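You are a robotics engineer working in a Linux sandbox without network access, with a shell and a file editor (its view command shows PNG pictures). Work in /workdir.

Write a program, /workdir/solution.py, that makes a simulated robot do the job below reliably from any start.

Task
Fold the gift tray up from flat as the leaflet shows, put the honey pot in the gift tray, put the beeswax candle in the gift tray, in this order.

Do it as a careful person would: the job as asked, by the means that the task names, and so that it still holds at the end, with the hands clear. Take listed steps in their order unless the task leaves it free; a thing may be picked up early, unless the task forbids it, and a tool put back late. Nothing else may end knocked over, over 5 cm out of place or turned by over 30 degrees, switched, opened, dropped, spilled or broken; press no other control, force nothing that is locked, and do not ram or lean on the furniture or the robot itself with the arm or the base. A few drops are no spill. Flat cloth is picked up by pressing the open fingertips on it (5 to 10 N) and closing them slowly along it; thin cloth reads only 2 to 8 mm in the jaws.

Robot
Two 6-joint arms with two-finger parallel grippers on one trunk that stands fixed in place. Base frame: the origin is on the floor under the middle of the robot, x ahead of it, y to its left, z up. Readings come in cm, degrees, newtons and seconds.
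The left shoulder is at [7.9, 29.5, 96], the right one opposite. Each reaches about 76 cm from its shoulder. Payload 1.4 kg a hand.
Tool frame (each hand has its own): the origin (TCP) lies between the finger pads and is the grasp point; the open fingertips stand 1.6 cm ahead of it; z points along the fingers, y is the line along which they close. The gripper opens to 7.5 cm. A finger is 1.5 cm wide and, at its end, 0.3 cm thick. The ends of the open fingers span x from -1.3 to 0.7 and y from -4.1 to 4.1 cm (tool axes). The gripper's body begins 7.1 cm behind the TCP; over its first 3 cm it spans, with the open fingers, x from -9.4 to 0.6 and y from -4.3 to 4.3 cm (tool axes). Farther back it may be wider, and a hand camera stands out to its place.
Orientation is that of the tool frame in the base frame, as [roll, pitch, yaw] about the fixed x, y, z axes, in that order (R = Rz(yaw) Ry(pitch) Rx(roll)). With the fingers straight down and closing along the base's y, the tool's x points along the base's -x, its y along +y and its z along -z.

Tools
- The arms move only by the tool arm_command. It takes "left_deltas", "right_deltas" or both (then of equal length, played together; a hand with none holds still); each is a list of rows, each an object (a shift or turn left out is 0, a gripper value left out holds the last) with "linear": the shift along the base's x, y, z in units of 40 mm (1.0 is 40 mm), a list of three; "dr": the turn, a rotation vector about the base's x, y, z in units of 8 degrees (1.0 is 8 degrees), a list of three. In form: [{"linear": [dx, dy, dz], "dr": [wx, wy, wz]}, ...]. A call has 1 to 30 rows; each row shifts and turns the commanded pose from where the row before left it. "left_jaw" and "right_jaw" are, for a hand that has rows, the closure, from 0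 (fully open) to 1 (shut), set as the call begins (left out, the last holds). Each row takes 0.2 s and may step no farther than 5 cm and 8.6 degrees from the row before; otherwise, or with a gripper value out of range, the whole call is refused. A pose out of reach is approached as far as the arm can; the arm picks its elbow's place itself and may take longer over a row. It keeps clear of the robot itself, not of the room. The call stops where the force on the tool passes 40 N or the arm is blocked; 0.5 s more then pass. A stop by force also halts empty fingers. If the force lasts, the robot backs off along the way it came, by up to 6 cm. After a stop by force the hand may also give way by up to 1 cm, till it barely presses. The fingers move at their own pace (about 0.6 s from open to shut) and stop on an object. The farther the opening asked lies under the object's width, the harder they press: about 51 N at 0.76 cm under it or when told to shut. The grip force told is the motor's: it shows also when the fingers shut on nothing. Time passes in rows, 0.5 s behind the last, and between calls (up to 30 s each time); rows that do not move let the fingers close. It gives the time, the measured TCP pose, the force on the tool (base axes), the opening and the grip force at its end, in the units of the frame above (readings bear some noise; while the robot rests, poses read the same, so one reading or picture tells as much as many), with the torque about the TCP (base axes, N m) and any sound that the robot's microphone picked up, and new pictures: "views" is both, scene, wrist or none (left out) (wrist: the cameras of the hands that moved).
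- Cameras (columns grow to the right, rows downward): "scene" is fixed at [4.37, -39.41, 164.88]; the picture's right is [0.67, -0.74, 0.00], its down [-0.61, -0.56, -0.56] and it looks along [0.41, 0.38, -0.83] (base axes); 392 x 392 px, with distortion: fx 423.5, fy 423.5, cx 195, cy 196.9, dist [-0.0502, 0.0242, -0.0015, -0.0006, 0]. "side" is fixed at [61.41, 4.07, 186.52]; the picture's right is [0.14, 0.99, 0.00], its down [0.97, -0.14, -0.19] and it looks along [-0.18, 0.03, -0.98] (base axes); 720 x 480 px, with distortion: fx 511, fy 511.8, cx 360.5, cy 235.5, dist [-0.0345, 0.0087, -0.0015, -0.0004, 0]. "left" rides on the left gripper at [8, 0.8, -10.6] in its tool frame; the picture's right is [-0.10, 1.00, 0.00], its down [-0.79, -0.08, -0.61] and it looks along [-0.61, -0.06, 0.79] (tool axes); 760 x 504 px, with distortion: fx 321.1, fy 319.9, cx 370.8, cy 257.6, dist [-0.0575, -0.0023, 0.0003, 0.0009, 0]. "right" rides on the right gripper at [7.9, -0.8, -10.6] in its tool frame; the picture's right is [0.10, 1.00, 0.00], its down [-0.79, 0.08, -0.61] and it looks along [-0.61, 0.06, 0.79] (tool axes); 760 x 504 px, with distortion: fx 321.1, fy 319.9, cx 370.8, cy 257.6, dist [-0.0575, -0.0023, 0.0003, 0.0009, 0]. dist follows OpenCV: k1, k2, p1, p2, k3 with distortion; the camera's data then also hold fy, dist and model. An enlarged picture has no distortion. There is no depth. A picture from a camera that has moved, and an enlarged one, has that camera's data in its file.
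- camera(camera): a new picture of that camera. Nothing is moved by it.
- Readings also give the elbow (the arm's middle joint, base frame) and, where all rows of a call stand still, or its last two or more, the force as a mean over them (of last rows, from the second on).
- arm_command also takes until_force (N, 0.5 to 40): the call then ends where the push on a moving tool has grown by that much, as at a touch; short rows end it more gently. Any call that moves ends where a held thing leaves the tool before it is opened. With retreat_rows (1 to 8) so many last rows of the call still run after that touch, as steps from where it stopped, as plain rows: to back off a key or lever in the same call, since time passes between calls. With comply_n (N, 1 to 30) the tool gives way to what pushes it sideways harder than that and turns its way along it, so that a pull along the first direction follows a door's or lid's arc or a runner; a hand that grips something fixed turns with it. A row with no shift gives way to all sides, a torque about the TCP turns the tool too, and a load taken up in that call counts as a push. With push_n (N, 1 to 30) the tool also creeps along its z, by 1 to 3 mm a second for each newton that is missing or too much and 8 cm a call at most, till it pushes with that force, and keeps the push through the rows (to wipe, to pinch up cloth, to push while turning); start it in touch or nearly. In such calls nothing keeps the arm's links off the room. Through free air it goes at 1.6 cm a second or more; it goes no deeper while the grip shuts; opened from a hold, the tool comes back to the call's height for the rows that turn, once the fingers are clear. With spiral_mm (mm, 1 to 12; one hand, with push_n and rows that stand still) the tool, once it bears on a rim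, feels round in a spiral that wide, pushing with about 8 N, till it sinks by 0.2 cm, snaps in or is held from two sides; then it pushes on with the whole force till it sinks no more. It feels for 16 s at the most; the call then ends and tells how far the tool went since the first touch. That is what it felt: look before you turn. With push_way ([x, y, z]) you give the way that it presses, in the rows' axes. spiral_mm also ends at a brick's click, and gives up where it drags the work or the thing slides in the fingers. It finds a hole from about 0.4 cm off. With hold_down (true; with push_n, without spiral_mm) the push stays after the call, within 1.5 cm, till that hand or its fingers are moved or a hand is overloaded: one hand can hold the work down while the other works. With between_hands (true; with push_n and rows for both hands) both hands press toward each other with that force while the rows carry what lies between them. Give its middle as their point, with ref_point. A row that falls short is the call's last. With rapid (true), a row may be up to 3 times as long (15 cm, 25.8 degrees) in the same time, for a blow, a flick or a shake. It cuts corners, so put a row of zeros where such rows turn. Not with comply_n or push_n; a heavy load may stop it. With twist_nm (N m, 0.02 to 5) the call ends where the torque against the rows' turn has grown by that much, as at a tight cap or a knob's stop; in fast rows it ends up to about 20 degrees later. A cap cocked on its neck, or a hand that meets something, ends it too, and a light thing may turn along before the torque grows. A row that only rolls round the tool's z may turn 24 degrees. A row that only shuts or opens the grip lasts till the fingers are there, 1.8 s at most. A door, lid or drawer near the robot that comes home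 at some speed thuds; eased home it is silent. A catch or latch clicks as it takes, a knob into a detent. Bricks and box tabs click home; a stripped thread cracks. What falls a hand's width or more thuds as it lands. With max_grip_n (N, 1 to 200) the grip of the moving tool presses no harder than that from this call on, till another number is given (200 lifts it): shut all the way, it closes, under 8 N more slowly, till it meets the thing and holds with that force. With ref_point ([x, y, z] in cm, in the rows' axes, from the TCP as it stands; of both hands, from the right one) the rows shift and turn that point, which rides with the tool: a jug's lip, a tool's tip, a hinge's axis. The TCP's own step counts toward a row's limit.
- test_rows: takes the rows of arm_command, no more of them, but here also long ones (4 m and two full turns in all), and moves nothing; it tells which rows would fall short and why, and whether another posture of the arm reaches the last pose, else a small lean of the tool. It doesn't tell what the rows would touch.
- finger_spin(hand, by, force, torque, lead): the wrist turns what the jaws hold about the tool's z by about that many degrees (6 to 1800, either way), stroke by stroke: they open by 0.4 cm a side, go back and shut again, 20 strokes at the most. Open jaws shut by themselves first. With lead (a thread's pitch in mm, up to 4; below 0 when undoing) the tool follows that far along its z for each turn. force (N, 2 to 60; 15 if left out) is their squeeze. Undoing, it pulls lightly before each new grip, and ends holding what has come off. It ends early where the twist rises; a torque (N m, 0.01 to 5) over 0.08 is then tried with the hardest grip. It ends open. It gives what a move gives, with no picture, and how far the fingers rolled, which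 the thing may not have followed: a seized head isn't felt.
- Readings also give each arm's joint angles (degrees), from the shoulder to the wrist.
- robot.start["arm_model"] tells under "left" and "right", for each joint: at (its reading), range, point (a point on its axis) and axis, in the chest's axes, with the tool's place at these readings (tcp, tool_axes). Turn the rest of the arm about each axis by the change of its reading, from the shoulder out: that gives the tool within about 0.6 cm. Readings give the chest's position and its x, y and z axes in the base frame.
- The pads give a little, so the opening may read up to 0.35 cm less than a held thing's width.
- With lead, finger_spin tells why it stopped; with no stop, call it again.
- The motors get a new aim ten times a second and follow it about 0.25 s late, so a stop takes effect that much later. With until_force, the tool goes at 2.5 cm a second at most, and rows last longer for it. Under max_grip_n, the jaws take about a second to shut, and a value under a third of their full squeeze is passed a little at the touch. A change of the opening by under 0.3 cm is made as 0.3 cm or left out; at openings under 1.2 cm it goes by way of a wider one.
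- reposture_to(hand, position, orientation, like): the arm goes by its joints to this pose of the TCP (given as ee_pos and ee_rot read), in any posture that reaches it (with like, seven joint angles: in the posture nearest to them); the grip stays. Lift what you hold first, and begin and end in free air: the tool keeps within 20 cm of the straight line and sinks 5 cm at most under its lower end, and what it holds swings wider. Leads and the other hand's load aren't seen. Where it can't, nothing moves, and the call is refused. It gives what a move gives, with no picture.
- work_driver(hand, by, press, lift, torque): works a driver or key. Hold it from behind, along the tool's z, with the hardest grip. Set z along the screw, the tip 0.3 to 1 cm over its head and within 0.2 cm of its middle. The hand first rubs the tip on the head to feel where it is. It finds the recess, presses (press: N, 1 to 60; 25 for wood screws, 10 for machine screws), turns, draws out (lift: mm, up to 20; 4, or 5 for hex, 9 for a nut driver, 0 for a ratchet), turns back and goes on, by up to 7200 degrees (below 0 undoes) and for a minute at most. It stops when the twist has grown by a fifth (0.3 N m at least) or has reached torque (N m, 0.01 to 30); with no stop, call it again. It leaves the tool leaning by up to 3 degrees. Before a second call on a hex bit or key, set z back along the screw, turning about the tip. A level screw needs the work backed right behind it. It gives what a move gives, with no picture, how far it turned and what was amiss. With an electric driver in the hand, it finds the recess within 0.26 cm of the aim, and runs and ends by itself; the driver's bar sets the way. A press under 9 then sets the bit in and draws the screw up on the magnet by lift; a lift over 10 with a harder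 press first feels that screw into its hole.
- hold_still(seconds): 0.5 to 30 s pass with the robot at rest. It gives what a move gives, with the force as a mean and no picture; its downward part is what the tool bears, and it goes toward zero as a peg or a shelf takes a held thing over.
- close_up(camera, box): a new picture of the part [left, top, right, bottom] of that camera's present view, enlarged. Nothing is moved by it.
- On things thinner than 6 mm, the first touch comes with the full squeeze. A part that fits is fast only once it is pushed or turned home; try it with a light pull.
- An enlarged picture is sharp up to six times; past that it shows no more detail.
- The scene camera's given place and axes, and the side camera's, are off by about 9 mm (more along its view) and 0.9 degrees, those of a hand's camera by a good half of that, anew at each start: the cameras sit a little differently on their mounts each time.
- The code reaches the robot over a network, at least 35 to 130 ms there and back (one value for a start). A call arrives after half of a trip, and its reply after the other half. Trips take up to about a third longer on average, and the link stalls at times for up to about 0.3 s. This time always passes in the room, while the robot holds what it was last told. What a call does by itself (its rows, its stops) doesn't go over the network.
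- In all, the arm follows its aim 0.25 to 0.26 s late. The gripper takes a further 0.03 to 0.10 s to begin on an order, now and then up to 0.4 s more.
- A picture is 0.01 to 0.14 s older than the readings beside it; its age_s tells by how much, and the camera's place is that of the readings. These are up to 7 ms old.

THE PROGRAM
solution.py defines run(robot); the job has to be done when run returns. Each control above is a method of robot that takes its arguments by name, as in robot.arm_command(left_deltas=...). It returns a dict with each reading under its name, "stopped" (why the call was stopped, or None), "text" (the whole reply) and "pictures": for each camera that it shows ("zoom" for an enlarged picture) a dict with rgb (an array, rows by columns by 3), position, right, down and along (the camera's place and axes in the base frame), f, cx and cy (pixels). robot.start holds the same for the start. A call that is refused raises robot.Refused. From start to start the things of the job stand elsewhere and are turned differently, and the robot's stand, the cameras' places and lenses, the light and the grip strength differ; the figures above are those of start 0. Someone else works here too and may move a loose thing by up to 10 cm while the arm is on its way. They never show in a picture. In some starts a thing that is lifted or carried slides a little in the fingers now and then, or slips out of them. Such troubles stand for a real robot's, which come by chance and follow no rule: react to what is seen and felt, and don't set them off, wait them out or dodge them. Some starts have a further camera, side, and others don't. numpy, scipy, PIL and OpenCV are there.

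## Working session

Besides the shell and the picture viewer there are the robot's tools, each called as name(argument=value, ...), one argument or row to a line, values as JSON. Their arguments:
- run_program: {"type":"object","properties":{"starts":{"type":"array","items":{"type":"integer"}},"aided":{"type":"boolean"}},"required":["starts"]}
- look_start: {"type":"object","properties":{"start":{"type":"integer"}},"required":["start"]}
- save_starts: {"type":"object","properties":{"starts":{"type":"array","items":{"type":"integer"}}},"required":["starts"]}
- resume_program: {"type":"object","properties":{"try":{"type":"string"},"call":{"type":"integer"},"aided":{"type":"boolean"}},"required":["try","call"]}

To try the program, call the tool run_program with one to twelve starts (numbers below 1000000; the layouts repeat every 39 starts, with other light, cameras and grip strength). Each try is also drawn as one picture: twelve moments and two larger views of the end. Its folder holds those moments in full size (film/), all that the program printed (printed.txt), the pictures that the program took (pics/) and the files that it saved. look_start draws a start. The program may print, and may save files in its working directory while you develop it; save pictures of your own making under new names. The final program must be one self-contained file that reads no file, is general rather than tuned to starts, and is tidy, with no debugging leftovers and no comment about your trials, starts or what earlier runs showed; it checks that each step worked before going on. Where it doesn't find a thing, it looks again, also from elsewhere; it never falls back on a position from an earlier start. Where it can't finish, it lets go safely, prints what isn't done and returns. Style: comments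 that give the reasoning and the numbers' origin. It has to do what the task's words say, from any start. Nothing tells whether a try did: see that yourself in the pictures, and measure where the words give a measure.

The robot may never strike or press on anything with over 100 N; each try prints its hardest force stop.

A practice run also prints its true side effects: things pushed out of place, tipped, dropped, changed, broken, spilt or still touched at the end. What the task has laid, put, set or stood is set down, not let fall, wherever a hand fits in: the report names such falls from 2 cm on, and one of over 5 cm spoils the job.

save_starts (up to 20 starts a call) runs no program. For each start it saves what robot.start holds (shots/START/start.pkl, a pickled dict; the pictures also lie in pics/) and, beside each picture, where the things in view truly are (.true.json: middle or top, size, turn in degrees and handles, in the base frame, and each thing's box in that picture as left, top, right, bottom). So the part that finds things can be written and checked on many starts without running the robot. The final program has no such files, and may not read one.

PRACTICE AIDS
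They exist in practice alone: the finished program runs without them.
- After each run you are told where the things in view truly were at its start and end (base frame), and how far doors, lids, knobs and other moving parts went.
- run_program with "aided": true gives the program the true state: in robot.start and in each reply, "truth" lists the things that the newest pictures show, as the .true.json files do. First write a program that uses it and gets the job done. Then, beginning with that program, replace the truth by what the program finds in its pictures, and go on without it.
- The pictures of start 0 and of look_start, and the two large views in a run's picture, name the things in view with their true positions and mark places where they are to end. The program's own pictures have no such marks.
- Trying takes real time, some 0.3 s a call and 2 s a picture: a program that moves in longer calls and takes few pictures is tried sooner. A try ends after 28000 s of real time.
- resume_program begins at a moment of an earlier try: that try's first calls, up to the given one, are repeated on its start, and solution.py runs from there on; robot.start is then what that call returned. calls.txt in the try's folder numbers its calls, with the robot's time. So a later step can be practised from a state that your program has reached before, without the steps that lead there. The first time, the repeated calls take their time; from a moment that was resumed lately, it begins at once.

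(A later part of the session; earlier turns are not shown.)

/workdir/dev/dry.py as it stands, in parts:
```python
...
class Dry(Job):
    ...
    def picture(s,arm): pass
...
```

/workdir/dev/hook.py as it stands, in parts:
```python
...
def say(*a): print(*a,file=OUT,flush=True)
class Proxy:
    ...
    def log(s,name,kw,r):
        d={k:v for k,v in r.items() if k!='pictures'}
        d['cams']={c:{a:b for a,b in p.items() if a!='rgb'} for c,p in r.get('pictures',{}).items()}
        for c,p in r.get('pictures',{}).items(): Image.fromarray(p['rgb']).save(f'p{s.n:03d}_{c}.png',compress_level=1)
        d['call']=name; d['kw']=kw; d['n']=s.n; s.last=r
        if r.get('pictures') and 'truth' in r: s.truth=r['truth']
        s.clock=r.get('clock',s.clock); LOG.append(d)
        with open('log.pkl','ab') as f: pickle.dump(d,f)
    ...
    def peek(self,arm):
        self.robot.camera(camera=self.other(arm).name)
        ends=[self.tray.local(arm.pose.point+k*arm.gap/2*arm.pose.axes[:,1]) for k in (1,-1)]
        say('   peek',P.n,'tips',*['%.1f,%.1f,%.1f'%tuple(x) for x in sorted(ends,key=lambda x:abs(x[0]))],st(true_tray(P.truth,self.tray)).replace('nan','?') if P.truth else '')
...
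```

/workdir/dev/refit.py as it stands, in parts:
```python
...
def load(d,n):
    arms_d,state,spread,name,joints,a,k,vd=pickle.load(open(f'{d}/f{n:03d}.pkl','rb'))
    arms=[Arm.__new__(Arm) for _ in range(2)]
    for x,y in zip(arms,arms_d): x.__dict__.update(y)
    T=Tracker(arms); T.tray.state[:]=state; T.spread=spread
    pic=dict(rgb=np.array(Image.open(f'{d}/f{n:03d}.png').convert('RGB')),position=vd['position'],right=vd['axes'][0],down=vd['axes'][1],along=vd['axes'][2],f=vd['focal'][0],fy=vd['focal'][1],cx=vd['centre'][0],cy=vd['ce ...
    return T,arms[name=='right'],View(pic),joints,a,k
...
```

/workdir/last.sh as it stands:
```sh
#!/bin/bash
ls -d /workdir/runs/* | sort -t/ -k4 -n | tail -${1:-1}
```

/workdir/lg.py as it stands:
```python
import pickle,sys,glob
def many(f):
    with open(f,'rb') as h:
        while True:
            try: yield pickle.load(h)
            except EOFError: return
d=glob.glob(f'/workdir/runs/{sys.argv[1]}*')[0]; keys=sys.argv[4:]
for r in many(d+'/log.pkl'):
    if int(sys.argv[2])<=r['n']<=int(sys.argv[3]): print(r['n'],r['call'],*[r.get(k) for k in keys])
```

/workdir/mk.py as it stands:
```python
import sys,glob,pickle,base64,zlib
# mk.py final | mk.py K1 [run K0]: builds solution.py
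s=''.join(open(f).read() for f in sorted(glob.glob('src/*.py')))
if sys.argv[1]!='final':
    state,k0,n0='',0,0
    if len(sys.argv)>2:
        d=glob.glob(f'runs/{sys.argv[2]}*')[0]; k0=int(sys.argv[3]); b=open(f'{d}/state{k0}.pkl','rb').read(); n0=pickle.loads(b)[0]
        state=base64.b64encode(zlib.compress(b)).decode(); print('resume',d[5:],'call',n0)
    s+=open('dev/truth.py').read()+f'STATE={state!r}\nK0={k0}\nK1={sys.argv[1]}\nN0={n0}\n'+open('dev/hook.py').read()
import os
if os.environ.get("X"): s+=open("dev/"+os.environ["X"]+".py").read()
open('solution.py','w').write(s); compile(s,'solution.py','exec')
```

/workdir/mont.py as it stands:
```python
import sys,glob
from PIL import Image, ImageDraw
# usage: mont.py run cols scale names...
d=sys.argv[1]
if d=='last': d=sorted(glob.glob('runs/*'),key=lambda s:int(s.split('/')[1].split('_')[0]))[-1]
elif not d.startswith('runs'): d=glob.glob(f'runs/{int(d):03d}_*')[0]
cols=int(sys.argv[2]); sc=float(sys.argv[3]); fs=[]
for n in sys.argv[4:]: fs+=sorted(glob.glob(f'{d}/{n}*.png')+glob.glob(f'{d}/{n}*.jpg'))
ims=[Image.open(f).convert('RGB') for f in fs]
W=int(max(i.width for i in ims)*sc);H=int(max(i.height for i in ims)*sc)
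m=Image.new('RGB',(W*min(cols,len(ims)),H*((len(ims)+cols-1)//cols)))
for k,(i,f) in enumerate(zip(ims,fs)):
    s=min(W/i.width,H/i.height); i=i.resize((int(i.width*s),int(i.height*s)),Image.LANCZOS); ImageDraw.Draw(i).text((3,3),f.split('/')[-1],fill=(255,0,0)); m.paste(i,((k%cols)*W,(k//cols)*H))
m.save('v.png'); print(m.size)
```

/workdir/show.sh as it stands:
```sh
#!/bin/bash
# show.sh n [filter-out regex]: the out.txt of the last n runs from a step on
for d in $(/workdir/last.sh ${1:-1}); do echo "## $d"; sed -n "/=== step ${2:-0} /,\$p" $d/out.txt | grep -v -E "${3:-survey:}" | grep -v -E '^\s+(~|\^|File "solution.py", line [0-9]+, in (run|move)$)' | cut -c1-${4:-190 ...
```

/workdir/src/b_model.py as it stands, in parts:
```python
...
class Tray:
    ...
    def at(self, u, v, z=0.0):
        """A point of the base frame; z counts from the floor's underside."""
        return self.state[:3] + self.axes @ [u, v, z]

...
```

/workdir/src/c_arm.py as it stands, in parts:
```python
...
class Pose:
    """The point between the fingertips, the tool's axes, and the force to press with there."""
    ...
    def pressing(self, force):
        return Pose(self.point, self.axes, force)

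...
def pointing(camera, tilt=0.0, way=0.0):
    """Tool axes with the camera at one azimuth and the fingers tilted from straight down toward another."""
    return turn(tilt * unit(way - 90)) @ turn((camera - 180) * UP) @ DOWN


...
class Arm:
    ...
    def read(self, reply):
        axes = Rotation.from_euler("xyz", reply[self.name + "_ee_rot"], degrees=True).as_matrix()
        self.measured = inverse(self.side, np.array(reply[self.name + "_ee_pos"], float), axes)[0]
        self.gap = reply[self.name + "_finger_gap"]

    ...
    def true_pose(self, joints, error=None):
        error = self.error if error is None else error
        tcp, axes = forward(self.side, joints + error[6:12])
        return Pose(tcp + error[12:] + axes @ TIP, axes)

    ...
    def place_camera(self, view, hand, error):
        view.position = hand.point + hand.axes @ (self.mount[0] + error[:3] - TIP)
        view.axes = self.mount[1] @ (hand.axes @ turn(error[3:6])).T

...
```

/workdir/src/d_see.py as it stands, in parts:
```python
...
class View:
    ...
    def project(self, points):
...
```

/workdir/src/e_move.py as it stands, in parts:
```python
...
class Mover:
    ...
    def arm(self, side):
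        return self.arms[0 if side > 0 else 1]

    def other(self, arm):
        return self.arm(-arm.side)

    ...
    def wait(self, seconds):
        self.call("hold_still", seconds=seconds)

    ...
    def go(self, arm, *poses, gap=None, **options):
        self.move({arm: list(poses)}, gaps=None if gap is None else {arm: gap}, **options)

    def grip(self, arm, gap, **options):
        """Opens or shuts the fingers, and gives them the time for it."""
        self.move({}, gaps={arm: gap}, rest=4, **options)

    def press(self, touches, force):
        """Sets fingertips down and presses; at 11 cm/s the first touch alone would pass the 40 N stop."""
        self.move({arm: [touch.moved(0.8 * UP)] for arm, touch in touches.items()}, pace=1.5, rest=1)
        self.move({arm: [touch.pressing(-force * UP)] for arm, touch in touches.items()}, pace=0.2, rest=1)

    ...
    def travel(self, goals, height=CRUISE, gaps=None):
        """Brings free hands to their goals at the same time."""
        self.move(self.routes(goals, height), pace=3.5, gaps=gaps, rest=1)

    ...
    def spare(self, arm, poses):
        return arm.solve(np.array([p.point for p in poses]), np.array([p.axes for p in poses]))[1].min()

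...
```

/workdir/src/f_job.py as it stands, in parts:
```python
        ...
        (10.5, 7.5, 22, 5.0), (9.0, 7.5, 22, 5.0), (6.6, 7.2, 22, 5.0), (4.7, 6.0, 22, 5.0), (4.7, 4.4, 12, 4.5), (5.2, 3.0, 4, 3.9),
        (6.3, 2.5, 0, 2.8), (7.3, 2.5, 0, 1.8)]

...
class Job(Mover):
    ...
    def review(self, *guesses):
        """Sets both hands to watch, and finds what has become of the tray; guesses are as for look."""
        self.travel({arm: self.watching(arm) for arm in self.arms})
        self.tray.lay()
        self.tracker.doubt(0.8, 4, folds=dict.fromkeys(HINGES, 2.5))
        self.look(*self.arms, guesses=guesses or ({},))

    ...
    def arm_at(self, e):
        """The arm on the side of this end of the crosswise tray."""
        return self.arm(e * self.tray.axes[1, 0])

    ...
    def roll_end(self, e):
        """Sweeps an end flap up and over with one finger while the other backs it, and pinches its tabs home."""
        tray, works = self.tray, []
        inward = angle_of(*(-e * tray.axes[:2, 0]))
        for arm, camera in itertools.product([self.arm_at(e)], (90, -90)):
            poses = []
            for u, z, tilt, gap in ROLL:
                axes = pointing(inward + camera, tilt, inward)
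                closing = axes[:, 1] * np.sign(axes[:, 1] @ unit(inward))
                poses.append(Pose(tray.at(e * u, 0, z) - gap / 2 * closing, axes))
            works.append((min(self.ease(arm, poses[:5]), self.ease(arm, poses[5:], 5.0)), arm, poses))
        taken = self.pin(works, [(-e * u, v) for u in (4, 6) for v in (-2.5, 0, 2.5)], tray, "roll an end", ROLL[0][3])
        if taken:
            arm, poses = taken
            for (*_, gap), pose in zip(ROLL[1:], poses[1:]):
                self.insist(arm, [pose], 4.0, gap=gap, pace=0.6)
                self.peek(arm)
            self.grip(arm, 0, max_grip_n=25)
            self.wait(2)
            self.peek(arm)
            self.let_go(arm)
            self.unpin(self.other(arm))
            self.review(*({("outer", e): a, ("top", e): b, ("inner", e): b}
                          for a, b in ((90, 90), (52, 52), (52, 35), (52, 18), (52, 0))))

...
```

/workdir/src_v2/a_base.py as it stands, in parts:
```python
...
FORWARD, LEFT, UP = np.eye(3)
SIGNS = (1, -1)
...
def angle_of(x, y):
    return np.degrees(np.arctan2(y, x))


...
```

View /workdir/v.png

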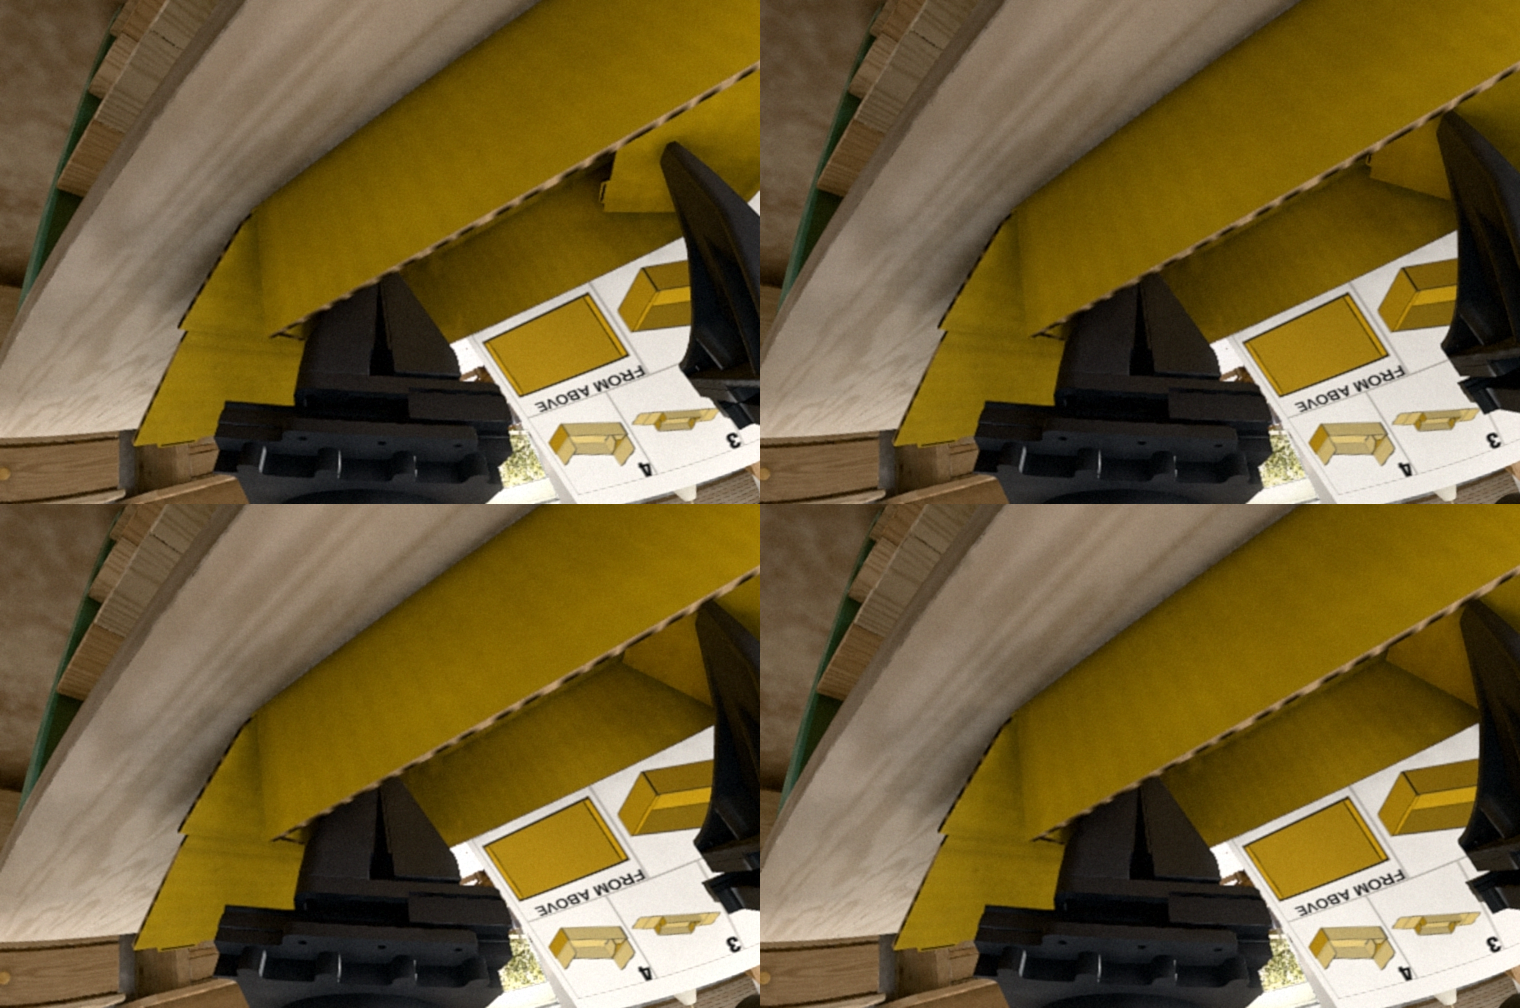

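```bash
cd /workdir && python3 - <<'E'
p='src/f_job.py'; s=open(p).read()
s=s.replace("(6.3, 2.5, 0, 2.8), (7.3, 2.5, 0, 1.8)]","(5.6, 1.8, 0, 3.5), (6.1, 0.9, 0, 3.0), (6.8, 0.8, 0, 2.2)]")
s=s.replace('''            self.wait(2)
            self.peek(arm)
''','''            self.wait(2)
            self.peek(arm)
            self.grip(arm, 0, max_grip_n=200)
            self.wait(2)
            self.peek(arm)
''')
open(p,'w').write(s)
E
python3 mk.py 21 038 20
```

```text
resume 038_start3 call 384
```

resume_program(
  try="038_start3",
  call=384,
  aided=true,
)

```text
start 3: the program ran to its end; ended at 658 s after 45 calls; force stops 0; side effects: none; picture: runs/039_start3/film.png
truly, at the start (base frame, cm): gift tray middle [39.7, -2.0, 74.1], turned 68.0 degrees; honey pot middle [46.1, 36.5, 77.2], turned -99.0 degrees; gift tray inside top [39.3, -1.9, 74.3], turned 68.0 degrees; beeswax candle middle [44.3, -27.4, 76.7], turned -88.0 degrees; gift tray right back ear middle [36.1, 11.2, 74.1], turned to -0.0 degrees (shut 90.0, open 0.0); gift tray back wall middle [32.0, 1.0, 74.1], turned to -0.0 degrees (shut 90.0, open 0.0); gift tray right outer wall middle [43.9, 8.7, 74.1], turned to 0.0 degrees (shut 90.0, open 0.0); gift tray right wall top middle [45.0, 11.4, 74.1], turned to -0.0 degrees (shut 90.0, open 0.0); gift tray right inner wall middle [46.1, 14.2, 74.1], turned to -0.0 degrees (shut 90.0, open 0.0); gift tray right front ear middle [51.3, 5.1, 74.1], turned to -0.0 degrees (shut 90.0, open 0.0); gift tray left back ear middle [28.0, -9.2, 74.1], turned to 0.0 degrees (shut 90.0, open 0.0); gift tray front wall middle [47.4, -5.1, 74.1], turned to -0.0 degrees (shut 90.0, open 0.0); gift tray left outer wall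 middle [35.4, -12.7, 74.1], turned to 0.0 degrees (shut 90.0, open 0.0); gift tray left wall top middle [34.3, -15.5, 74.1], turned to -0.0 degrees (shut 90.0, open 0.0); gift tray left front ear middle [43.2, -15.2, 74.1], turned to -0.0 degrees (shut 90.0, open 0.0); gift tray left inner wall middle [33.2, -18.2, 74.1], turned to -0.0 degrees (shut 90.0, open 0.0)
truly, at the end (base frame, cm): gift tray middle [33.8, -0.6, 74.1], turned 85.0 degrees; honey pot middle [46.1, 36.5, 77.2], turned -99.0 degrees; gift tray inside top [33.4, -0.5, 74.3], turned 85.0 degrees; beeswax candle middle [44.3, -27.4, 76.7], turned -88.0 degrees; gift tray left inner wall middle [32.3, -16.5, 78.8], turned to 1.3 degrees (shut 90.0, open 0.0); gift tray right wall top middle [34.6, 7.9, 79.6], turned to 69.5 degrees (shut 90.0, open 0.0); gift tray left wall top middle [32.5, -14.1, 77.2], turned to 1.3 degrees (shut 90.0, open 0.0); gift tray left back ear middle [29.6, -9.0, 76.8], turned to 81.5 degrees (shut 90.0, open 0.0); gift tray right inner wall middle [34.6, 7.6, 77.1], turned to 109.0 degrees (shut 90.0, open 0.0); gift tray right back ear middle [31.3, 8.2, 76.8], turned to 89.5 degrees (shut 90.0, open 0.0); gift tray right outer wall middle [34.6, 8.2, 76.8], turned to 89.8 degrees (shut 90.0, open 0.0); gift tray left front ear middle [36.3, -9.5, 76.8], turned to 84.9 degrees (shut 90.0, open 0.0); gift tray left outer wall middle [32.7, -11.6, 75.6], turned to 32.0 degrees (shut 90.0, open 0.0); gift tray right front ear middle [37.9, 7.6, 76.8], turned to 89.5 degrees (shut 90.0, open 0.0); gift tray back wall middle [28.0, 0.0, 76.8], turned to 86.1 degrees (shut 90.0, open 0.0); gift tray front wall middle [39.6, -1.1, 76.8], turned to 86.9 degrees (shut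 90.0, open 0.0)
truly, parts that move: gift tray right back ear turns from 90 (shut) to 0 (open) degrees: -0 at the start, -0 to 90.5 on the way, 89.5 at the end; gift tray back wall turns from 90 (shut) to 0 (open) degrees: -0 at the start, -0 to 89.3 on the way, 86.1 at the end; gift tray right outer wall turns from 90 (shut) to 0 (open) degrees: 0 at the start, 0 to 90.6 on the way, 89.8 at the end; gift tray right wall top turns from 90 (shut) to 0 (open) degrees: -0 at the start, -0 to 98.7 on the way, 69.5 at the end; gift tray right inner wall turns from 90 (shut) to 0 (open) degrees: -0 at the start, -0 to 110.3 on the way, 109 at the end; gift tray right front ear turns from 90 (shut) to 0 (open) degrees: -0 at the start, -0 to 90.2 on the way, 89.5 at the end; gift tray left back ear turns from 90 (shut) to 0 (open) degrees: 0 at the start, -16.4 to 147.4 on the way, 81.5 at the end; gift tray front wall turns from 90 (shut) to 0 (open) degrees: -0 at the start, -0 to 88.9 on the way, 86.9 at the end
reached the end of step 20
```

```bash
cd /workdir && ./show.sh 1 20 'withdraw|review:|let_go|press:|pin:| fit[0-9]+ |swing|take:|set_wall:|raise_end:|begin_al' 170 | tail -n 20;  python3 lg.py 039 412 424 left_force left_finger_force left_finger_gap left_wrist_torque | grep -v camera
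```

```text
404 t631 insist:842 l 35.6,9.1,6.3 off 0.4,0.7,-0.1 1° gap 4.97 F [-1. -2. -0.]
   peek 405 tips 7.3,-0.4,7.0 11.9,-0.4,5.2 (33.8,-0.6,0.0) y85.0 W85/88 E90/83/90/85 O91/35/10/32/1/1
406 t633 insist:842 l 35.5,7.2,5.1 off -0.2,-0.5,0.4 1° gap 5.02 F [-1. -2. -0.]
   peek 407 tips 4.2,0.2,6.4 8.8,0.2,4.5 (33.8,-0.6,0.0) y85.0 W85/88 E90/83/90/85 O90/71/9/32/1/1
408 t634 insist:842 l 35.5,7.1,3.9 off -0.3,-0.5,0.4 2° gap 4.51 F [-1. -2. -1.]
   peek 409 tips 4.2,0.2,4.9 8.6,0.2,3.8 (33.8,-0.6,0.0) y85.0 W85/88 E90/83/90/85 O90/92/9/32/1/1
410 t636 insist:842 l 35.5,7.3,2.9 off -0.3,-0.4,0.7 1° gap 3.92 F [-0. -1. -1.]
   peek 411 tips 4.7,0.2,3.7 8.6,0.2,3.4 (33.8,-0.6,0.0) y85.0 W86/88 E90/83/90/85 O90/98/22/32/1/1
412 t637 insist:842 l 35.5,7.5,1.8 off -0.4,-0.3,0.1 1° gap 3.5 F [-0. -1. -2.]
   peek 413 tips 5.2,0.3,1.9 8.7,0.3,1.9 (33.8,-0.5,0.0) y85.0 W86/88 E90/83/90/85 O90/98/46/32/1/1
414 t639 insist:842 l 35.5,7.7,0.9 off 0.2,-0.1,-0.2 1° gap 2.9 F [ 0. -0. -2.]
   peek 415 tips 6.0,-0.2,0.6 8.9,-0.2,0.6 (33.8,-0.5,0.0) y85.0 W86/88 E90/83/90/85 O90/98/60/32/1/1
416 t640 insist:842 l 35.5,8.0,0.8 off 0.2,-0.1,-0.1 0° gap 2.11 F [ 0.  0. -2.]
   peek 417 tips 6.8,-0.2,0.7 8.9,-0.2,0.7 (33.8,-0.6,0.0) y85.0 W86/88 E89/83/89/85 O89/82/85/32/1/1
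418 t642 roll_end:1422 l 35.5,8.0,0.8 off 0.2,0.4,-0.1 1° gap 0.86 F [ 0.  0. -2.]
   peek 420 tips 7.9,-0.2,0.6 8.8,-0.2,0.7 (33.8,-0.5,0.0) y85.0 W86/87 E90/83/90/85 O90/70/110/32/1/1
421 t646 roll_end:1425 l 35.5,8.0,0.8 off 0.2,0.4,-0.1 1° gap 0.86 F [ 0.  0. -2.]
   peek 423 tips 7.9,-0.2,0.6 8.8,-0.2,0.7 (33.8,-0.5,0.0) y85.0 W86/87 E90/83/90/85 O90/70/110/32/1/1
<<< (35.1,-0.0,0.0) y85.6 W86/85 E83/84/83/84 O91/90/90/32/1/2 | T (33.8,-0.6,0.0) y85.0 W86/87 E90/82/90/85 O90/70/109/32/1/1
=== step 21 call 429 t657
412 arm_command [-4.7, 4.9, 3.6] 0.8 3.5 [-0.08, 0.03, -0.06]
414 arm_command [-1.9, 1.8, 3.5] 0.5 2.9 [0.03, -0.01, 0.11]
416 arm_command [4.2, -4.9, 3.4] 6.0 2.11 [-0.01, 0.04, 0.07]
418 arm_command [4.0, -1.3, 1.8] 39.3 0.86 [-0.08, 0.04, 0.05]
419 hold_still [4.1, -3.4, 2.1] 39.1 0.86 [-0.13, 0.06, 0.04]
421 arm_command [3.8, -2.4, 2.7] 39.4 0.86 [-0.06, 0.05, 0.04]
422 hold_still [4.1, -2.3, 2.0] 39.1 0.86 [-0.07, 0.05, 0.05]
424 arm_command [0.5, -0.5, -0.7] 0.0 2.97 [-0.01, 0.02, 0.0]
```

```bash
cd /workdir && python3 - <<'E'
import pickle
def many(f):
    with open(f,'rb') as h:
        while True:
            try: yield pickle.load(h)
            except EOFError: return
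L=list(many('runs/039_start3/log.pkl'))
keys=set()
for r in L:
    new=set(r)-keys
    if new: print(r['n'],new); keys|=new
for r in L:
    if r['n'] in (418,): print(r['text'])
for r in L:
    if 'click' in r.get('text','').lower() or 'sound' in r.get('text','').lower(): print(r['n'],r['text'][:300])
print([t for t in L[-1]['truth'] if 'right' in t['name'] and 'ear' not in t['name']])
E
ls runs/039_start3 | tail -30; python3 mont.py 39 2 1 p428 p429
```

```text
384 {'right_ee_pos', 'chest axes', 'arm_model', 'stopped', 'cams', 'right_ee_rot', 'left_finger_gap', 'left_wrist_torque', 'n', 'left_ee_pos', 'right_joint angles', 'right_force', 'left_elbow', 'kw', 'left_finger_force', 'left_force', 'taken', 'truth', 'call', 'text', 'right_wrist_torque', 'right_finger_gap', 'left_ee_rot', 'chest position', 'left_joint angles', 'right_finger_force', 'clock', 'right_elbow'}
385 {'every row is in reach'}
386 {"right joints allow a turn about the tool's z of", "left joints allow a turn about the tool's z of"}
418 {'right_mean force', 'left_mean force'}
clock: 642.3
left_ee_pos: [34.6, 7.51, 76.23]
left_ee_rot: [178.7, 1.3, 177.3]
left_force: [4.0, -1.3, 1.8]
left_mean force: [3.65, -2.54, 2.75]
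left_wrist_torque: [-0.08, 0.04, 0.05]
left_finger_gap: 0.86
left_finger_force: 39.3
left_joint angles: [35.3, 42.2, 0.0, 98.5, 38.9, 91.8, 32.6]
left_elbow: [22.09, 18.61, 115.49]
right_ee_pos: [32.6, -8.46, 74.99]
right_ee_rot: [165.5, 20.5, 133.4]
right_force: [-1.2, -1.3, 17.9]
right_mean force: [-1.69, -1.0, 17.82]
right_wrist_torque: [0.12, -0.13, -0.05]
right_finger_gap: 0.0
right_finger_force: 44.1
right_joint angles: [41.3, 26.5, 0.0, 133.2, 4.1, 109.2, 82.5]
right_elbow: [16.39, -20.9, 119.6]
left joints allow a turn about the tool's z of: [160.0, -80.0]
chest position: [-0.04, 0.0, 96.0]
chest axes: [[1.0, 0.0, 0.0003], [0.0, 1.0, 0.0], [-0.0003, 0.0, 1.0]]
[{'name': 'gift tray right wall top', 'centre': [34.6, 7.9, 79.6], 'moves': 'turns', 'axis': [1.0, -0.09, 0.0], 'pivot': [34.6, 8.3, 79.5], 'now': 69.5, 'shut_open': [90.0, 0.0]}, {'name': 'gift tray right inner wall', 'centre': [34.6, 7.6, 77.1], 'handles': [[34.6, 7.5, 75.3]], 'moves': 'turns', 'axis': [1.0, -0.09, 0.0], 'pivot': [34.6, 7.6, 79.7], 'now': 109.0, 'shut_open': [90.0, 0.0]}, {'name': 'gift tray right outer wall', 'centre': [34.6, 8.2, 76.8], 'moves': 'turns', 'axis': [1.0, -0.09, 0.0], 'pivot': [34.6, 8.2, 74.1], 'now': 89.8, 'shut_open': [90.0, 0.0]}]
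o011.jpg
o012.jpg
o013.jpg
out.txt
p384_right.png
p387_left.png
p388_right.png
p391_left.png
p393_right.png
p395_right.png
p397_right.png
p399_right.png
p401_right.png
p403_right.png
p405_right.png
p407_right.png
p409_right.png
p411_right.png
p413_right.png
p415_right.png
p417_right.png
p420_right.png
p423_right.png
p428_left.png
p429_right.png
pics
printed.txt
solution.py
state20.pkl
state21.pkl
(1520, 504)
```

View /workdir/v.png

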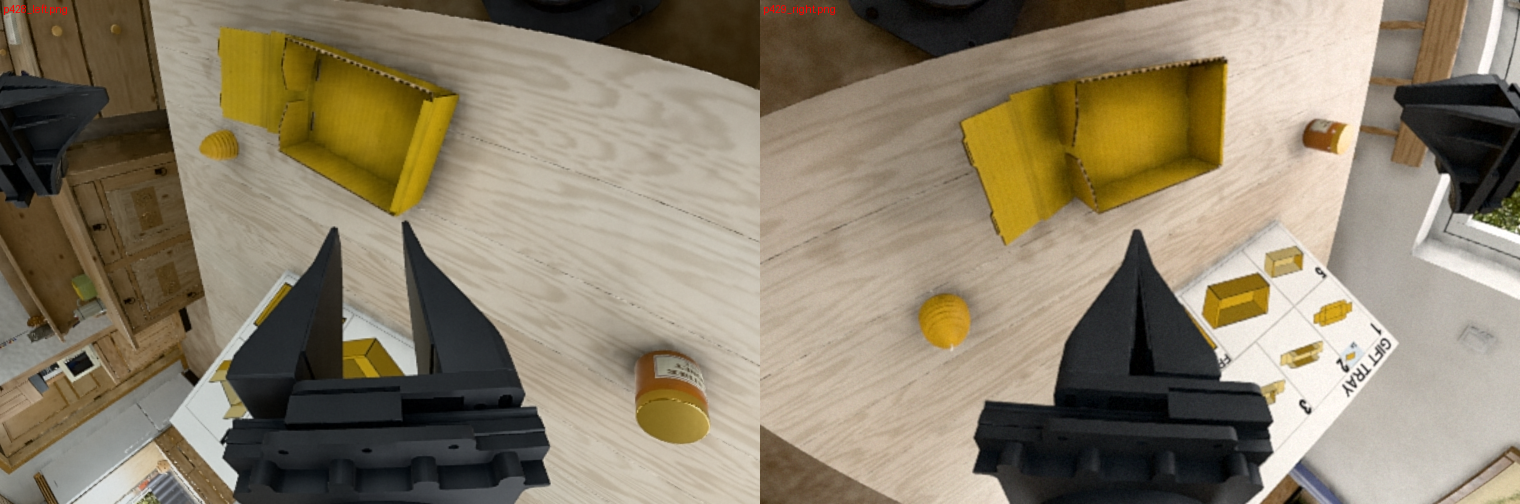

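```bash
cd /workdir && cat > dev/x3.py <<'E'

def seat(self):
    tray=self.tray; e=1; arm=self.arm_at(e); o=self.other(arm)
    def zoom():
        v,j=self.picture(o); o.place_camera(v,o.true_pose(j),o.error)
        px=v.project(np.array([tray.at(e*8.2,s*4.6,z) for s in SIGNS for z in (0,2)])); c=px.mean(0)
        self.robot.close_up(camera=o.name,box=[int(c[0]-60),int(c[1]-60),int(c[0]+60),int(c[1]+60)])
    zoom()
    inward = angle_of(*(-e * tray.axes[:2, 0]))
    axes=pointing(inward-90 if inward>0 else inward-90)
    axes=max((pointing(inward+c) for c in (90,-90)),key=lambda a:self.spare(arm,[Pose(tray.at(e*8.5,0,3),a)]))
    P=lambda z,u=8.5: Pose(tray.at(e*u,0,z),axes)
    self.travel({arm:P(8)},gaps={arm:3.0})
    self.go(arm,P(3.0),rest=2); self.peek(arm)
    self.grip(arm,0,max_grip_n=3); self.wait(1); self.peek(arm); say(self.robot.last['left_finger_force']); zoom()
    self.go(arm,P(3.0).pressing(-8*UP),max_grip_n=3); self.peek(arm)
    self.go(arm,P(2.0).pressing(-8*UP),max_grip_n=8); self.peek(arm)
    self.go(arm,P(2.0).pressing(-18*UP),max_grip_n=8); self.peek(arm); zoom()
    self.go(arm,arm.pose); self.grip(arm,3.0,max_grip_n=200); self.peek(arm)
    self.go(arm,P(8)); self.grip(arm,0)
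    self.press({arm:P(5.8,8.2)},12); self.peek(arm); self.wait(1); zoom()
    self.go(arm,arm.pose,P(9)); self.peek(arm)
    self.review()
Job.next_fold=lambda self:(seat,self)
E
X=x3 python3 mk.py 22 039 21
```

```text
resume 039_start3 call 429
```

resume_program(
  try="039_start3",
  call=429,
  aided=true,
)

```text
start 3: the program ran to its end; ended at 667 s after 8 calls; force stops 0; side effects: gift tray right side is still touched; gift tray right inner is still touched; picture: runs/040_start3/film.png
truly, at the start (base frame, cm): gift tray middle [39.7, -2.0, 74.1], turned 68.0 degrees; honey pot middle [46.1, 36.5, 77.2], turned -99.0 degrees; gift tray inside top [39.3, -1.9, 74.3], turned 68.0 degrees; beeswax candle middle [44.3, -27.4, 76.7], turned -88.0 degrees; gift tray right back ear middle [36.1, 11.2, 74.1], turned to -0.0 degrees (shut 90.0, open 0.0); gift tray back wall middle [32.0, 1.0, 74.1], turned to -0.0 degrees (shut 90.0, open 0.0); gift tray right outer wall middle [43.9, 8.7, 74.1], turned to 0.0 degrees (shut 90.0, open 0.0); gift tray right wall top middle [45.0, 11.4, 74.1], turned to -0.0 degrees (shut 90.0, open 0.0); gift tray right inner wall middle [46.1, 14.2, 74.1], turned to -0.0 degrees (shut 90.0, open 0.0); gift tray right front ear middle [51.3, 5.1, 74.1], turned to -0.0 degrees (shut 90.0, open 0.0); gift tray left back ear middle [28.0, -9.2, 74.1], turned to 0.0 degrees (shut 90.0, open 0.0); gift tray front wall middle [47.4, -5.1, 74.1], turned to -0.0 degrees (shut 90.0, open 0.0); gift tray left outer wall middle [35.4, -12.7, 74.1], turned to 0.0 degrees (shut 90.0, open 0.0); gift tray left wall top middle [34.3, -15.5, 74.1], turned to -0.0 degrees (shut 90.0, open 0.0); gift tray left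 front ear middle [43.2, -15.2, 74.1], turned to -0.0 degrees (shut 90.0, open 0.0); gift tray left inner wall middle [33.2, -18.2, 74.1], turned to -0.0 degrees (shut 90.0, open 0.0)
truly, at the end (base frame, cm): gift tray middle [33.8, -0.8, 74.1], turned 85.0 degrees; honey pot middle [46.1, 36.5, 77.2], turned -99.0 degrees; gift tray inside top [33.4, -0.8, 74.3], turned 85.0 degrees; beeswax candle middle [44.3, -27.4, 76.7], turned -88.0 degrees; gift tray right wall top middle [34.6, 7.6, 79.6], turned to 69.6 degrees (shut 90.0, open 0.0); gift tray right inner wall middle [34.5, 7.3, 77.1], turned to 110.4 degrees (shut 90.0, open 0.0); gift tray right outer wall middle [34.6, 8.0, 76.8], turned to 90.0 degrees (shut 90.0, open 0.0); gift tray right back ear middle [31.2, 8.0, 76.8], turned to 89.6 degrees (shut 90.0, open 0.0); gift tray right front ear middle [37.9, 7.3, 76.8], turned to 89.6 degrees (shut 90.0, open 0.0); gift tray back wall middle [27.9, -0.3, 76.8], turned to 86.1 degrees (shut 90.0, open 0.0); gift tray front wall middle [39.5, -1.4, 76.8], turned to 86.7 degrees (shut 90.0, open 0.0); gift tray left inner wall middle [32.2, -16.8, 78.8], turned to 1.2 degrees (shut 90.0, open 0.0); gift tray left front ear middle [36.2, -9.8, 76.8], turned to 84.9 degrees (shut 90.0, open 0.0); gift tray left back ear middle [29.5, -9.3, 76.8], turned to 81.5 degrees (shut 90.0, open 0.0); gift tray left wall top middle [32.4, -14.4, 77.1], turned to 1.2 degrees (shut 90.0, open 0.0); gift tray left outer wall middle [32.7, -11.9, 75.5], turned to 31.6 degrees (shut 90.0, open 0.0)
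truly, parts that move: gift tray right back ear turns from 90 (shut) to 0 (open) degrees: -0 at the start, -0 to 90.5 on the way, 89.6 at the end; gift tray back wall turns from 90 (shut) to 0 (open) degrees: -0 at the start, -0 to 86.1 on the way, 86.1 at the end; gift tray right outer wall turns from 90 (shut) to 0 (open) degrees: 0 at the start, 0 to 90.6 on the way, 90 at the end; gift tray right wall top turns from 90 (shut) to 0 (open) degrees: -0 at the start, -0 to 98.7 on the way, 69.6 at the end; gift tray right inner wall turns from 90 (shut) to 0 (open) degrees: -0 at the start, -0 to 110.5 on the way, 110.4 at the end; gift tray right front ear turns from 90 (shut) to 0 (open) degrees: -0 at the start, -0 to 90.2 on the way, 89.6 at the end; gift tray left back ear turns from 90 (shut) to 0 (open) degrees: 0 at the start, 0 to 84.9 on the way, 81.5 at the end; gift tray front wall turns from 90 (shut) to 0 (open) degrees: -0 at the start, -0 to 88 on the way, 86.7 at the end
FAILED in step 21 'left_finger_force'
```

```bash
cd /workdir && ./show.sh 1 21 'withdraw|review:|let_go|press:|pin:| fit[0-9]+ |swing|take:|set_wall:|raise_end:|begin_al' 170 | tail -n 40; python3 mont.py 40 4 0.6 'p*_zoom'
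```

```text
## /workdir/runs/040_start3
=== step 21 call 429 t658
>>> seat []
432 t660 seat:1579 l 35.7,8.4,8.0 off -0.5,-0.0,-0.2 1° gap 2.97
433 t662 seat:1580 l 35.7,8.4,3.0 off -0.1,-0.3,0.0 0° gap 2.97
   peek 434 tips 6.7,0.1,3.0 9.7,0.1,3.0 (33.8,-0.6,0.0) y85.0 W86/87 E90/82/90/85 O90/70/109/32/1/1
435 t666 seat:1581 l 35.7,8.4,3.0 off -0.2,-0.2,-0.2 0° gap 0.92
   peek 437 tips 7.8,0.2,2.8 8.7,0.2,2.8 (33.8,-0.8,0.0) y85.0 W86/87 E90/82/90/85 O90/70/110/32/1/1
Traceback (most recent call last):
  File "solution.py", line 1581, in seat
    self.grip(arm,0,max_grip_n=3); self.wait(1); self.peek(arm); say(self.robot.last['left_finger_force']); zoom()
KeyError: 'left_finger_force'

(456, 303)
```

```bash
cd /workdir && sed -i "s/ say(self.robot.last\['left_finger_force'\]);//" dev/x3.py && X=x3 python3 mk.py 22 039 21
```

```text
resume 039_start3 call 429
```

resume_program(
  try="039_start3",
  call=429,
  aided=true,
)

```text
start 3: the program ran to its end; ended at 691 s after 34 calls; force stops 0; side effects: none; picture: runs/041_start3/film.png
truly, at the start (base frame, cm): gift tray middle [39.7, -2.0, 74.1], turned 68.0 degrees; honey pot middle [46.1, 36.5, 77.2], turned -99.0 degrees; gift tray inside top [39.3, -1.9, 74.3], turned 68.0 degrees; beeswax candle middle [44.3, -27.4, 76.7], turned -88.0 degrees; gift tray right back ear middle [36.1, 11.2, 74.1], turned to -0.0 degrees (shut 90.0, open 0.0); gift tray back wall middle [32.0, 1.0, 74.1], turned to -0.0 degrees (shut 90.0, open 0.0); gift tray right outer wall middle [43.9, 8.7, 74.1], turned to 0.0 degrees (shut 90.0, open 0.0); gift tray right wall top middle [45.0, 11.4, 74.1], turned to -0.0 degrees (shut 90.0, open 0.0); gift tray right inner wall middle [46.1,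 14.2, 74.1], turned to -0.0 degrees (shut 90.0, open 0.0); gift tray right front ear middle [51.3, 5.1, 74.1], turned to -0.0 degrees (shut 90.0, open 0.0); gift tray left back ear middle [28.0, -9.2, 74.1], turned to 0.0 degrees (shut 90.0, open 0.0); gift tray front wall middle [47.4, -5.1, 74.1], turned to -0.0 degrees (shut 90.0, open 0.0); gift tray left outer wall middle [35.4, -12.7, 74.1], turned to 0.0 degrees (shut 90.0, open 0.0); gift tray left wall top middle [34.3, -15.5, 74.1], turned to -0.0 degrees (shut 90.0, open 0.0); gift tray left front ear middle [43.2, -15.2, 74.1], turned to -0.0 degrees (shut 90.0, open 0.0); gift tray left inner wall middle [33.2, -18.2, 74.1], turned to -0.0 degrees (shut 90.0, open 0.0)
truly, at the end (base frame, cm): gift tray middle [33.8, -1.2, 74.1], turned 85.0 degrees; honey pot middle [46.1, 36.5, 77.2], turned -99.0 degrees; gift tray inside top [33.4, -1.1, 74.3], turned 85.0 degrees; beeswax candle middle [44.3, -27.4, 76.7], turned -88.0 degrees; gift tray left inner wall middle [32.3, -17.2, 78.7], turned to 1.2 degrees (shut 90.0, open 0.0); gift tray right wall top middle [34.5, 7.3, 79.5], turned to 81.8 degrees (shut 90.0, open 0.0); gift tray left wall top middle [32.5, -14.8, 77.1], turned to 1.1 degrees (shut 90.0, open 0.0); gift tray left back ear middle [29.7, -9.7, 76.7], turned to 81.5 degrees (shut 90.0, open 0.0); gift tray left front ear middle [36.2, -10.1, 76.7], turned to 84.7 degrees (shut 90.0, open 0.0); gift tray right outer wall middle [34.6, 7.7, 76.8], turned to 89.5 degrees (shut 90.0, open 0.0); gift tray right back ear middle [31.3, 7.6, 76.7], turned to 89.5 degrees (shut 90.0, open 0.0); gift tray right inner wall middle [34.5, 6.9, 76.9], turned to 97.4 degrees (shut 90.0, open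 0.0); gift tray left outer wall middle [32.8, -12.2, 75.5], turned to 30.9 degrees (shut 90.0, open 0.0); gift tray right front ear middle [37.8, 7.0, 76.7], turned to 89.5 degrees (shut 90.0, open 0.0); gift tray back wall middle [28.1, -0.6, 76.8], turned to 88.1 degrees (shut 90.0, open 0.0); gift tray front wall middle [39.5, -1.7, 76.8], turned to 88.3 degrees (shut 90.0, open 0.0)
truly, parts that move: gift tray right back ear turns from 90 (shut) to 0 (open) degrees: -0 at the start, -0 to 89.6 on the way, 89.5 at the end; gift tray back wall turns from 90 (shut) to 0 (open) degrees: -0 at the start, -0 to 88.1 on the way, 88.1 at the end; gift tray right outer wall turns from 90 (shut) to 0 (open) degrees: 0 at the start, 0 to 90 on the way, 89.5 at the end; gift tray right wall top turns from 90 (shut) to 0 (open) degrees: -0 at the start, -0 to 81.9 on the way, 81.8 at the end; gift tray right inner wall turns from 90 (shut) to 0 (open) degrees: -0 at the start, -0 to 109.9 on the way, 97.4 at the end; gift tray right front ear turns from 90 (shut) to 0 (open) degrees: -0 at the start, -0 to 89.6 on the way, 89.5 at the end; gift tray left back ear turns from 90 (shut) to 0 (open) degrees: 0 at the start, 0 to 81.5 on the way, 81.5 at the end; gift tray front wall turns from 90 (shut) to 0 (open) degrees: -0 at the start, -0 to 88.3 on the way, 88.3 at the end
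reached the end of step 21
```

```bash
cd /workdir && ./show.sh 1 21 'withdraw|review:|let_go|press:|pin:| fit[0-9]+ |swing|take:|set_wall:|raise_end:|begin_al' 170 | tail -n 30; python3 mont.py 41 2 1 'p*_zoom'; python3 lg.py 041 435 450 left_force left_finger_force | grep -v -E 'camera|close'
```

```text
## /workdir/runs/041_start3
=== step 21 call 429 t658
>>> seat []
432 t660 seat:1579 l 35.7,8.4,8.0 off -0.5,-0.0,-0.2 1° gap 2.97
433 t662 seat:1580 l 35.7,8.4,3.0 off -0.1,-0.3,0.1 0° gap 2.97
   peek 434 tips 6.7,0.1,3.1 9.7,0.1,3.1 (33.8,-0.6,0.0) y85.0 W86/87 E90/82/90/85 O90/70/109/32/1/1
435 t666 seat:1581 l 35.7,8.4,3.0 off -0.2,-0.2,-0.1 0° gap 0.92
   peek 437 tips 7.8,0.2,2.8 8.7,0.1,2.9 (33.8,-0.8,0.0) y85.0 W86/87 E90/82/90/85 O90/70/110/32/1/1
440 t670 seat:1582 l 35.7,8.4,3.0 off -0.2,-0.2,-0.3 0° gap 0.95 F [ 0.  0. -8.]
   peek 441 tips 7.9,0.2,2.7 8.8,0.2,2.7 (33.8,-0.9,0.0) y85.0 W86/87 E90/82/90/85 O90/80/100/32/1/1
442 t671 seat:1583 l 35.7,8.4,2.0 off -0.1,-0.3,-0.1 0° gap 0.97 F [ 0.  0. -8.]
   peek 443 tips 7.7,0.1,1.9 8.7,0.1,1.9 (33.8,-0.9,0.0) y84.0 W88/88 E90/82/90/85 O90/82/99/31/1/1
444 t674 seat:1584 l 35.7,8.4,2.0 off -0.1,-0.2,-1.7 1° gap 0.92 F [  0.   0. -18.]
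   peek 445 tips 7.9,0.1,0.3 8.8,0.1,0.3 (33.8,-0.9,0.0) y85.0 W88/88 E90/82/90/85 O90/82/98/31/1/1
448 t675 seat:1585 l 35.7,8.3,0.3 off -0.1,-0.2,0.1 0° gap 0.92
449 t677 seat:1585 l 35.7,8.3,0.3 off -0.1,0.4,0.1 1° gap 3.01
   peek 450 tips 7.2,0.2,0.4 10.2,0.2,0.4 (33.8,-1.2,0.0) y85.0 W88/88 E90/82/90/85 O90/82/98/31/1/1
451 t679 seat:1586 l 35.7,8.4,8.0 off 0.0,-0.1,-0.4 0° gap 3.04
452 t680 seat:1586 l 35.7,8.4,8.0 off -0.1,-0.0,-0.2 1° gap 0.0
   peek 455 tips 8.2,0.2,5.6 8.2,0.2,5.6 (33.8,-1.2,0.0) y85.0 W88/88 E90/82/90/85 O90/82/97/31/1/1
459 t688 seat:1588 l 35.7,8.4,9.0 off -0.1,-0.1,-0.4 0° gap 0.0
   peek 460 tips 8.4,0.1,8.6 8.4,0.1,8.6 (33.8,-1.2,0.0) y85.0 W88/88 E90/82/90/85 O90/82/97/31/1/1
<<< (35.0,-0.6,0.0) y85.8 W88/86 E83/84/83/84 O90/90/90/31/1/1 | T (33.8,-1.2,0.0) y85.0 W88/88 E90/82/90/85 O90/82/97/31/1/1
=== step 22 call 463 t691
(1520, 1010)
435 arm_command [1.7, -0.7, 3.7] 7.5
436 hold_still [0.7, -0.1, 4.0] 7.0
440 arm_command [-1.0, 0.2, 9.0] 7.3
442 arm_command [-0.2, -0.9, 8.4] 7.5
444 arm_command [0.9, -1.0, 12.2] 5.6
448 arm_command [1.9, -0.1, 7.1] 5.4
449 arm_command [2.7, -0.1, 5.8] 0.0
```

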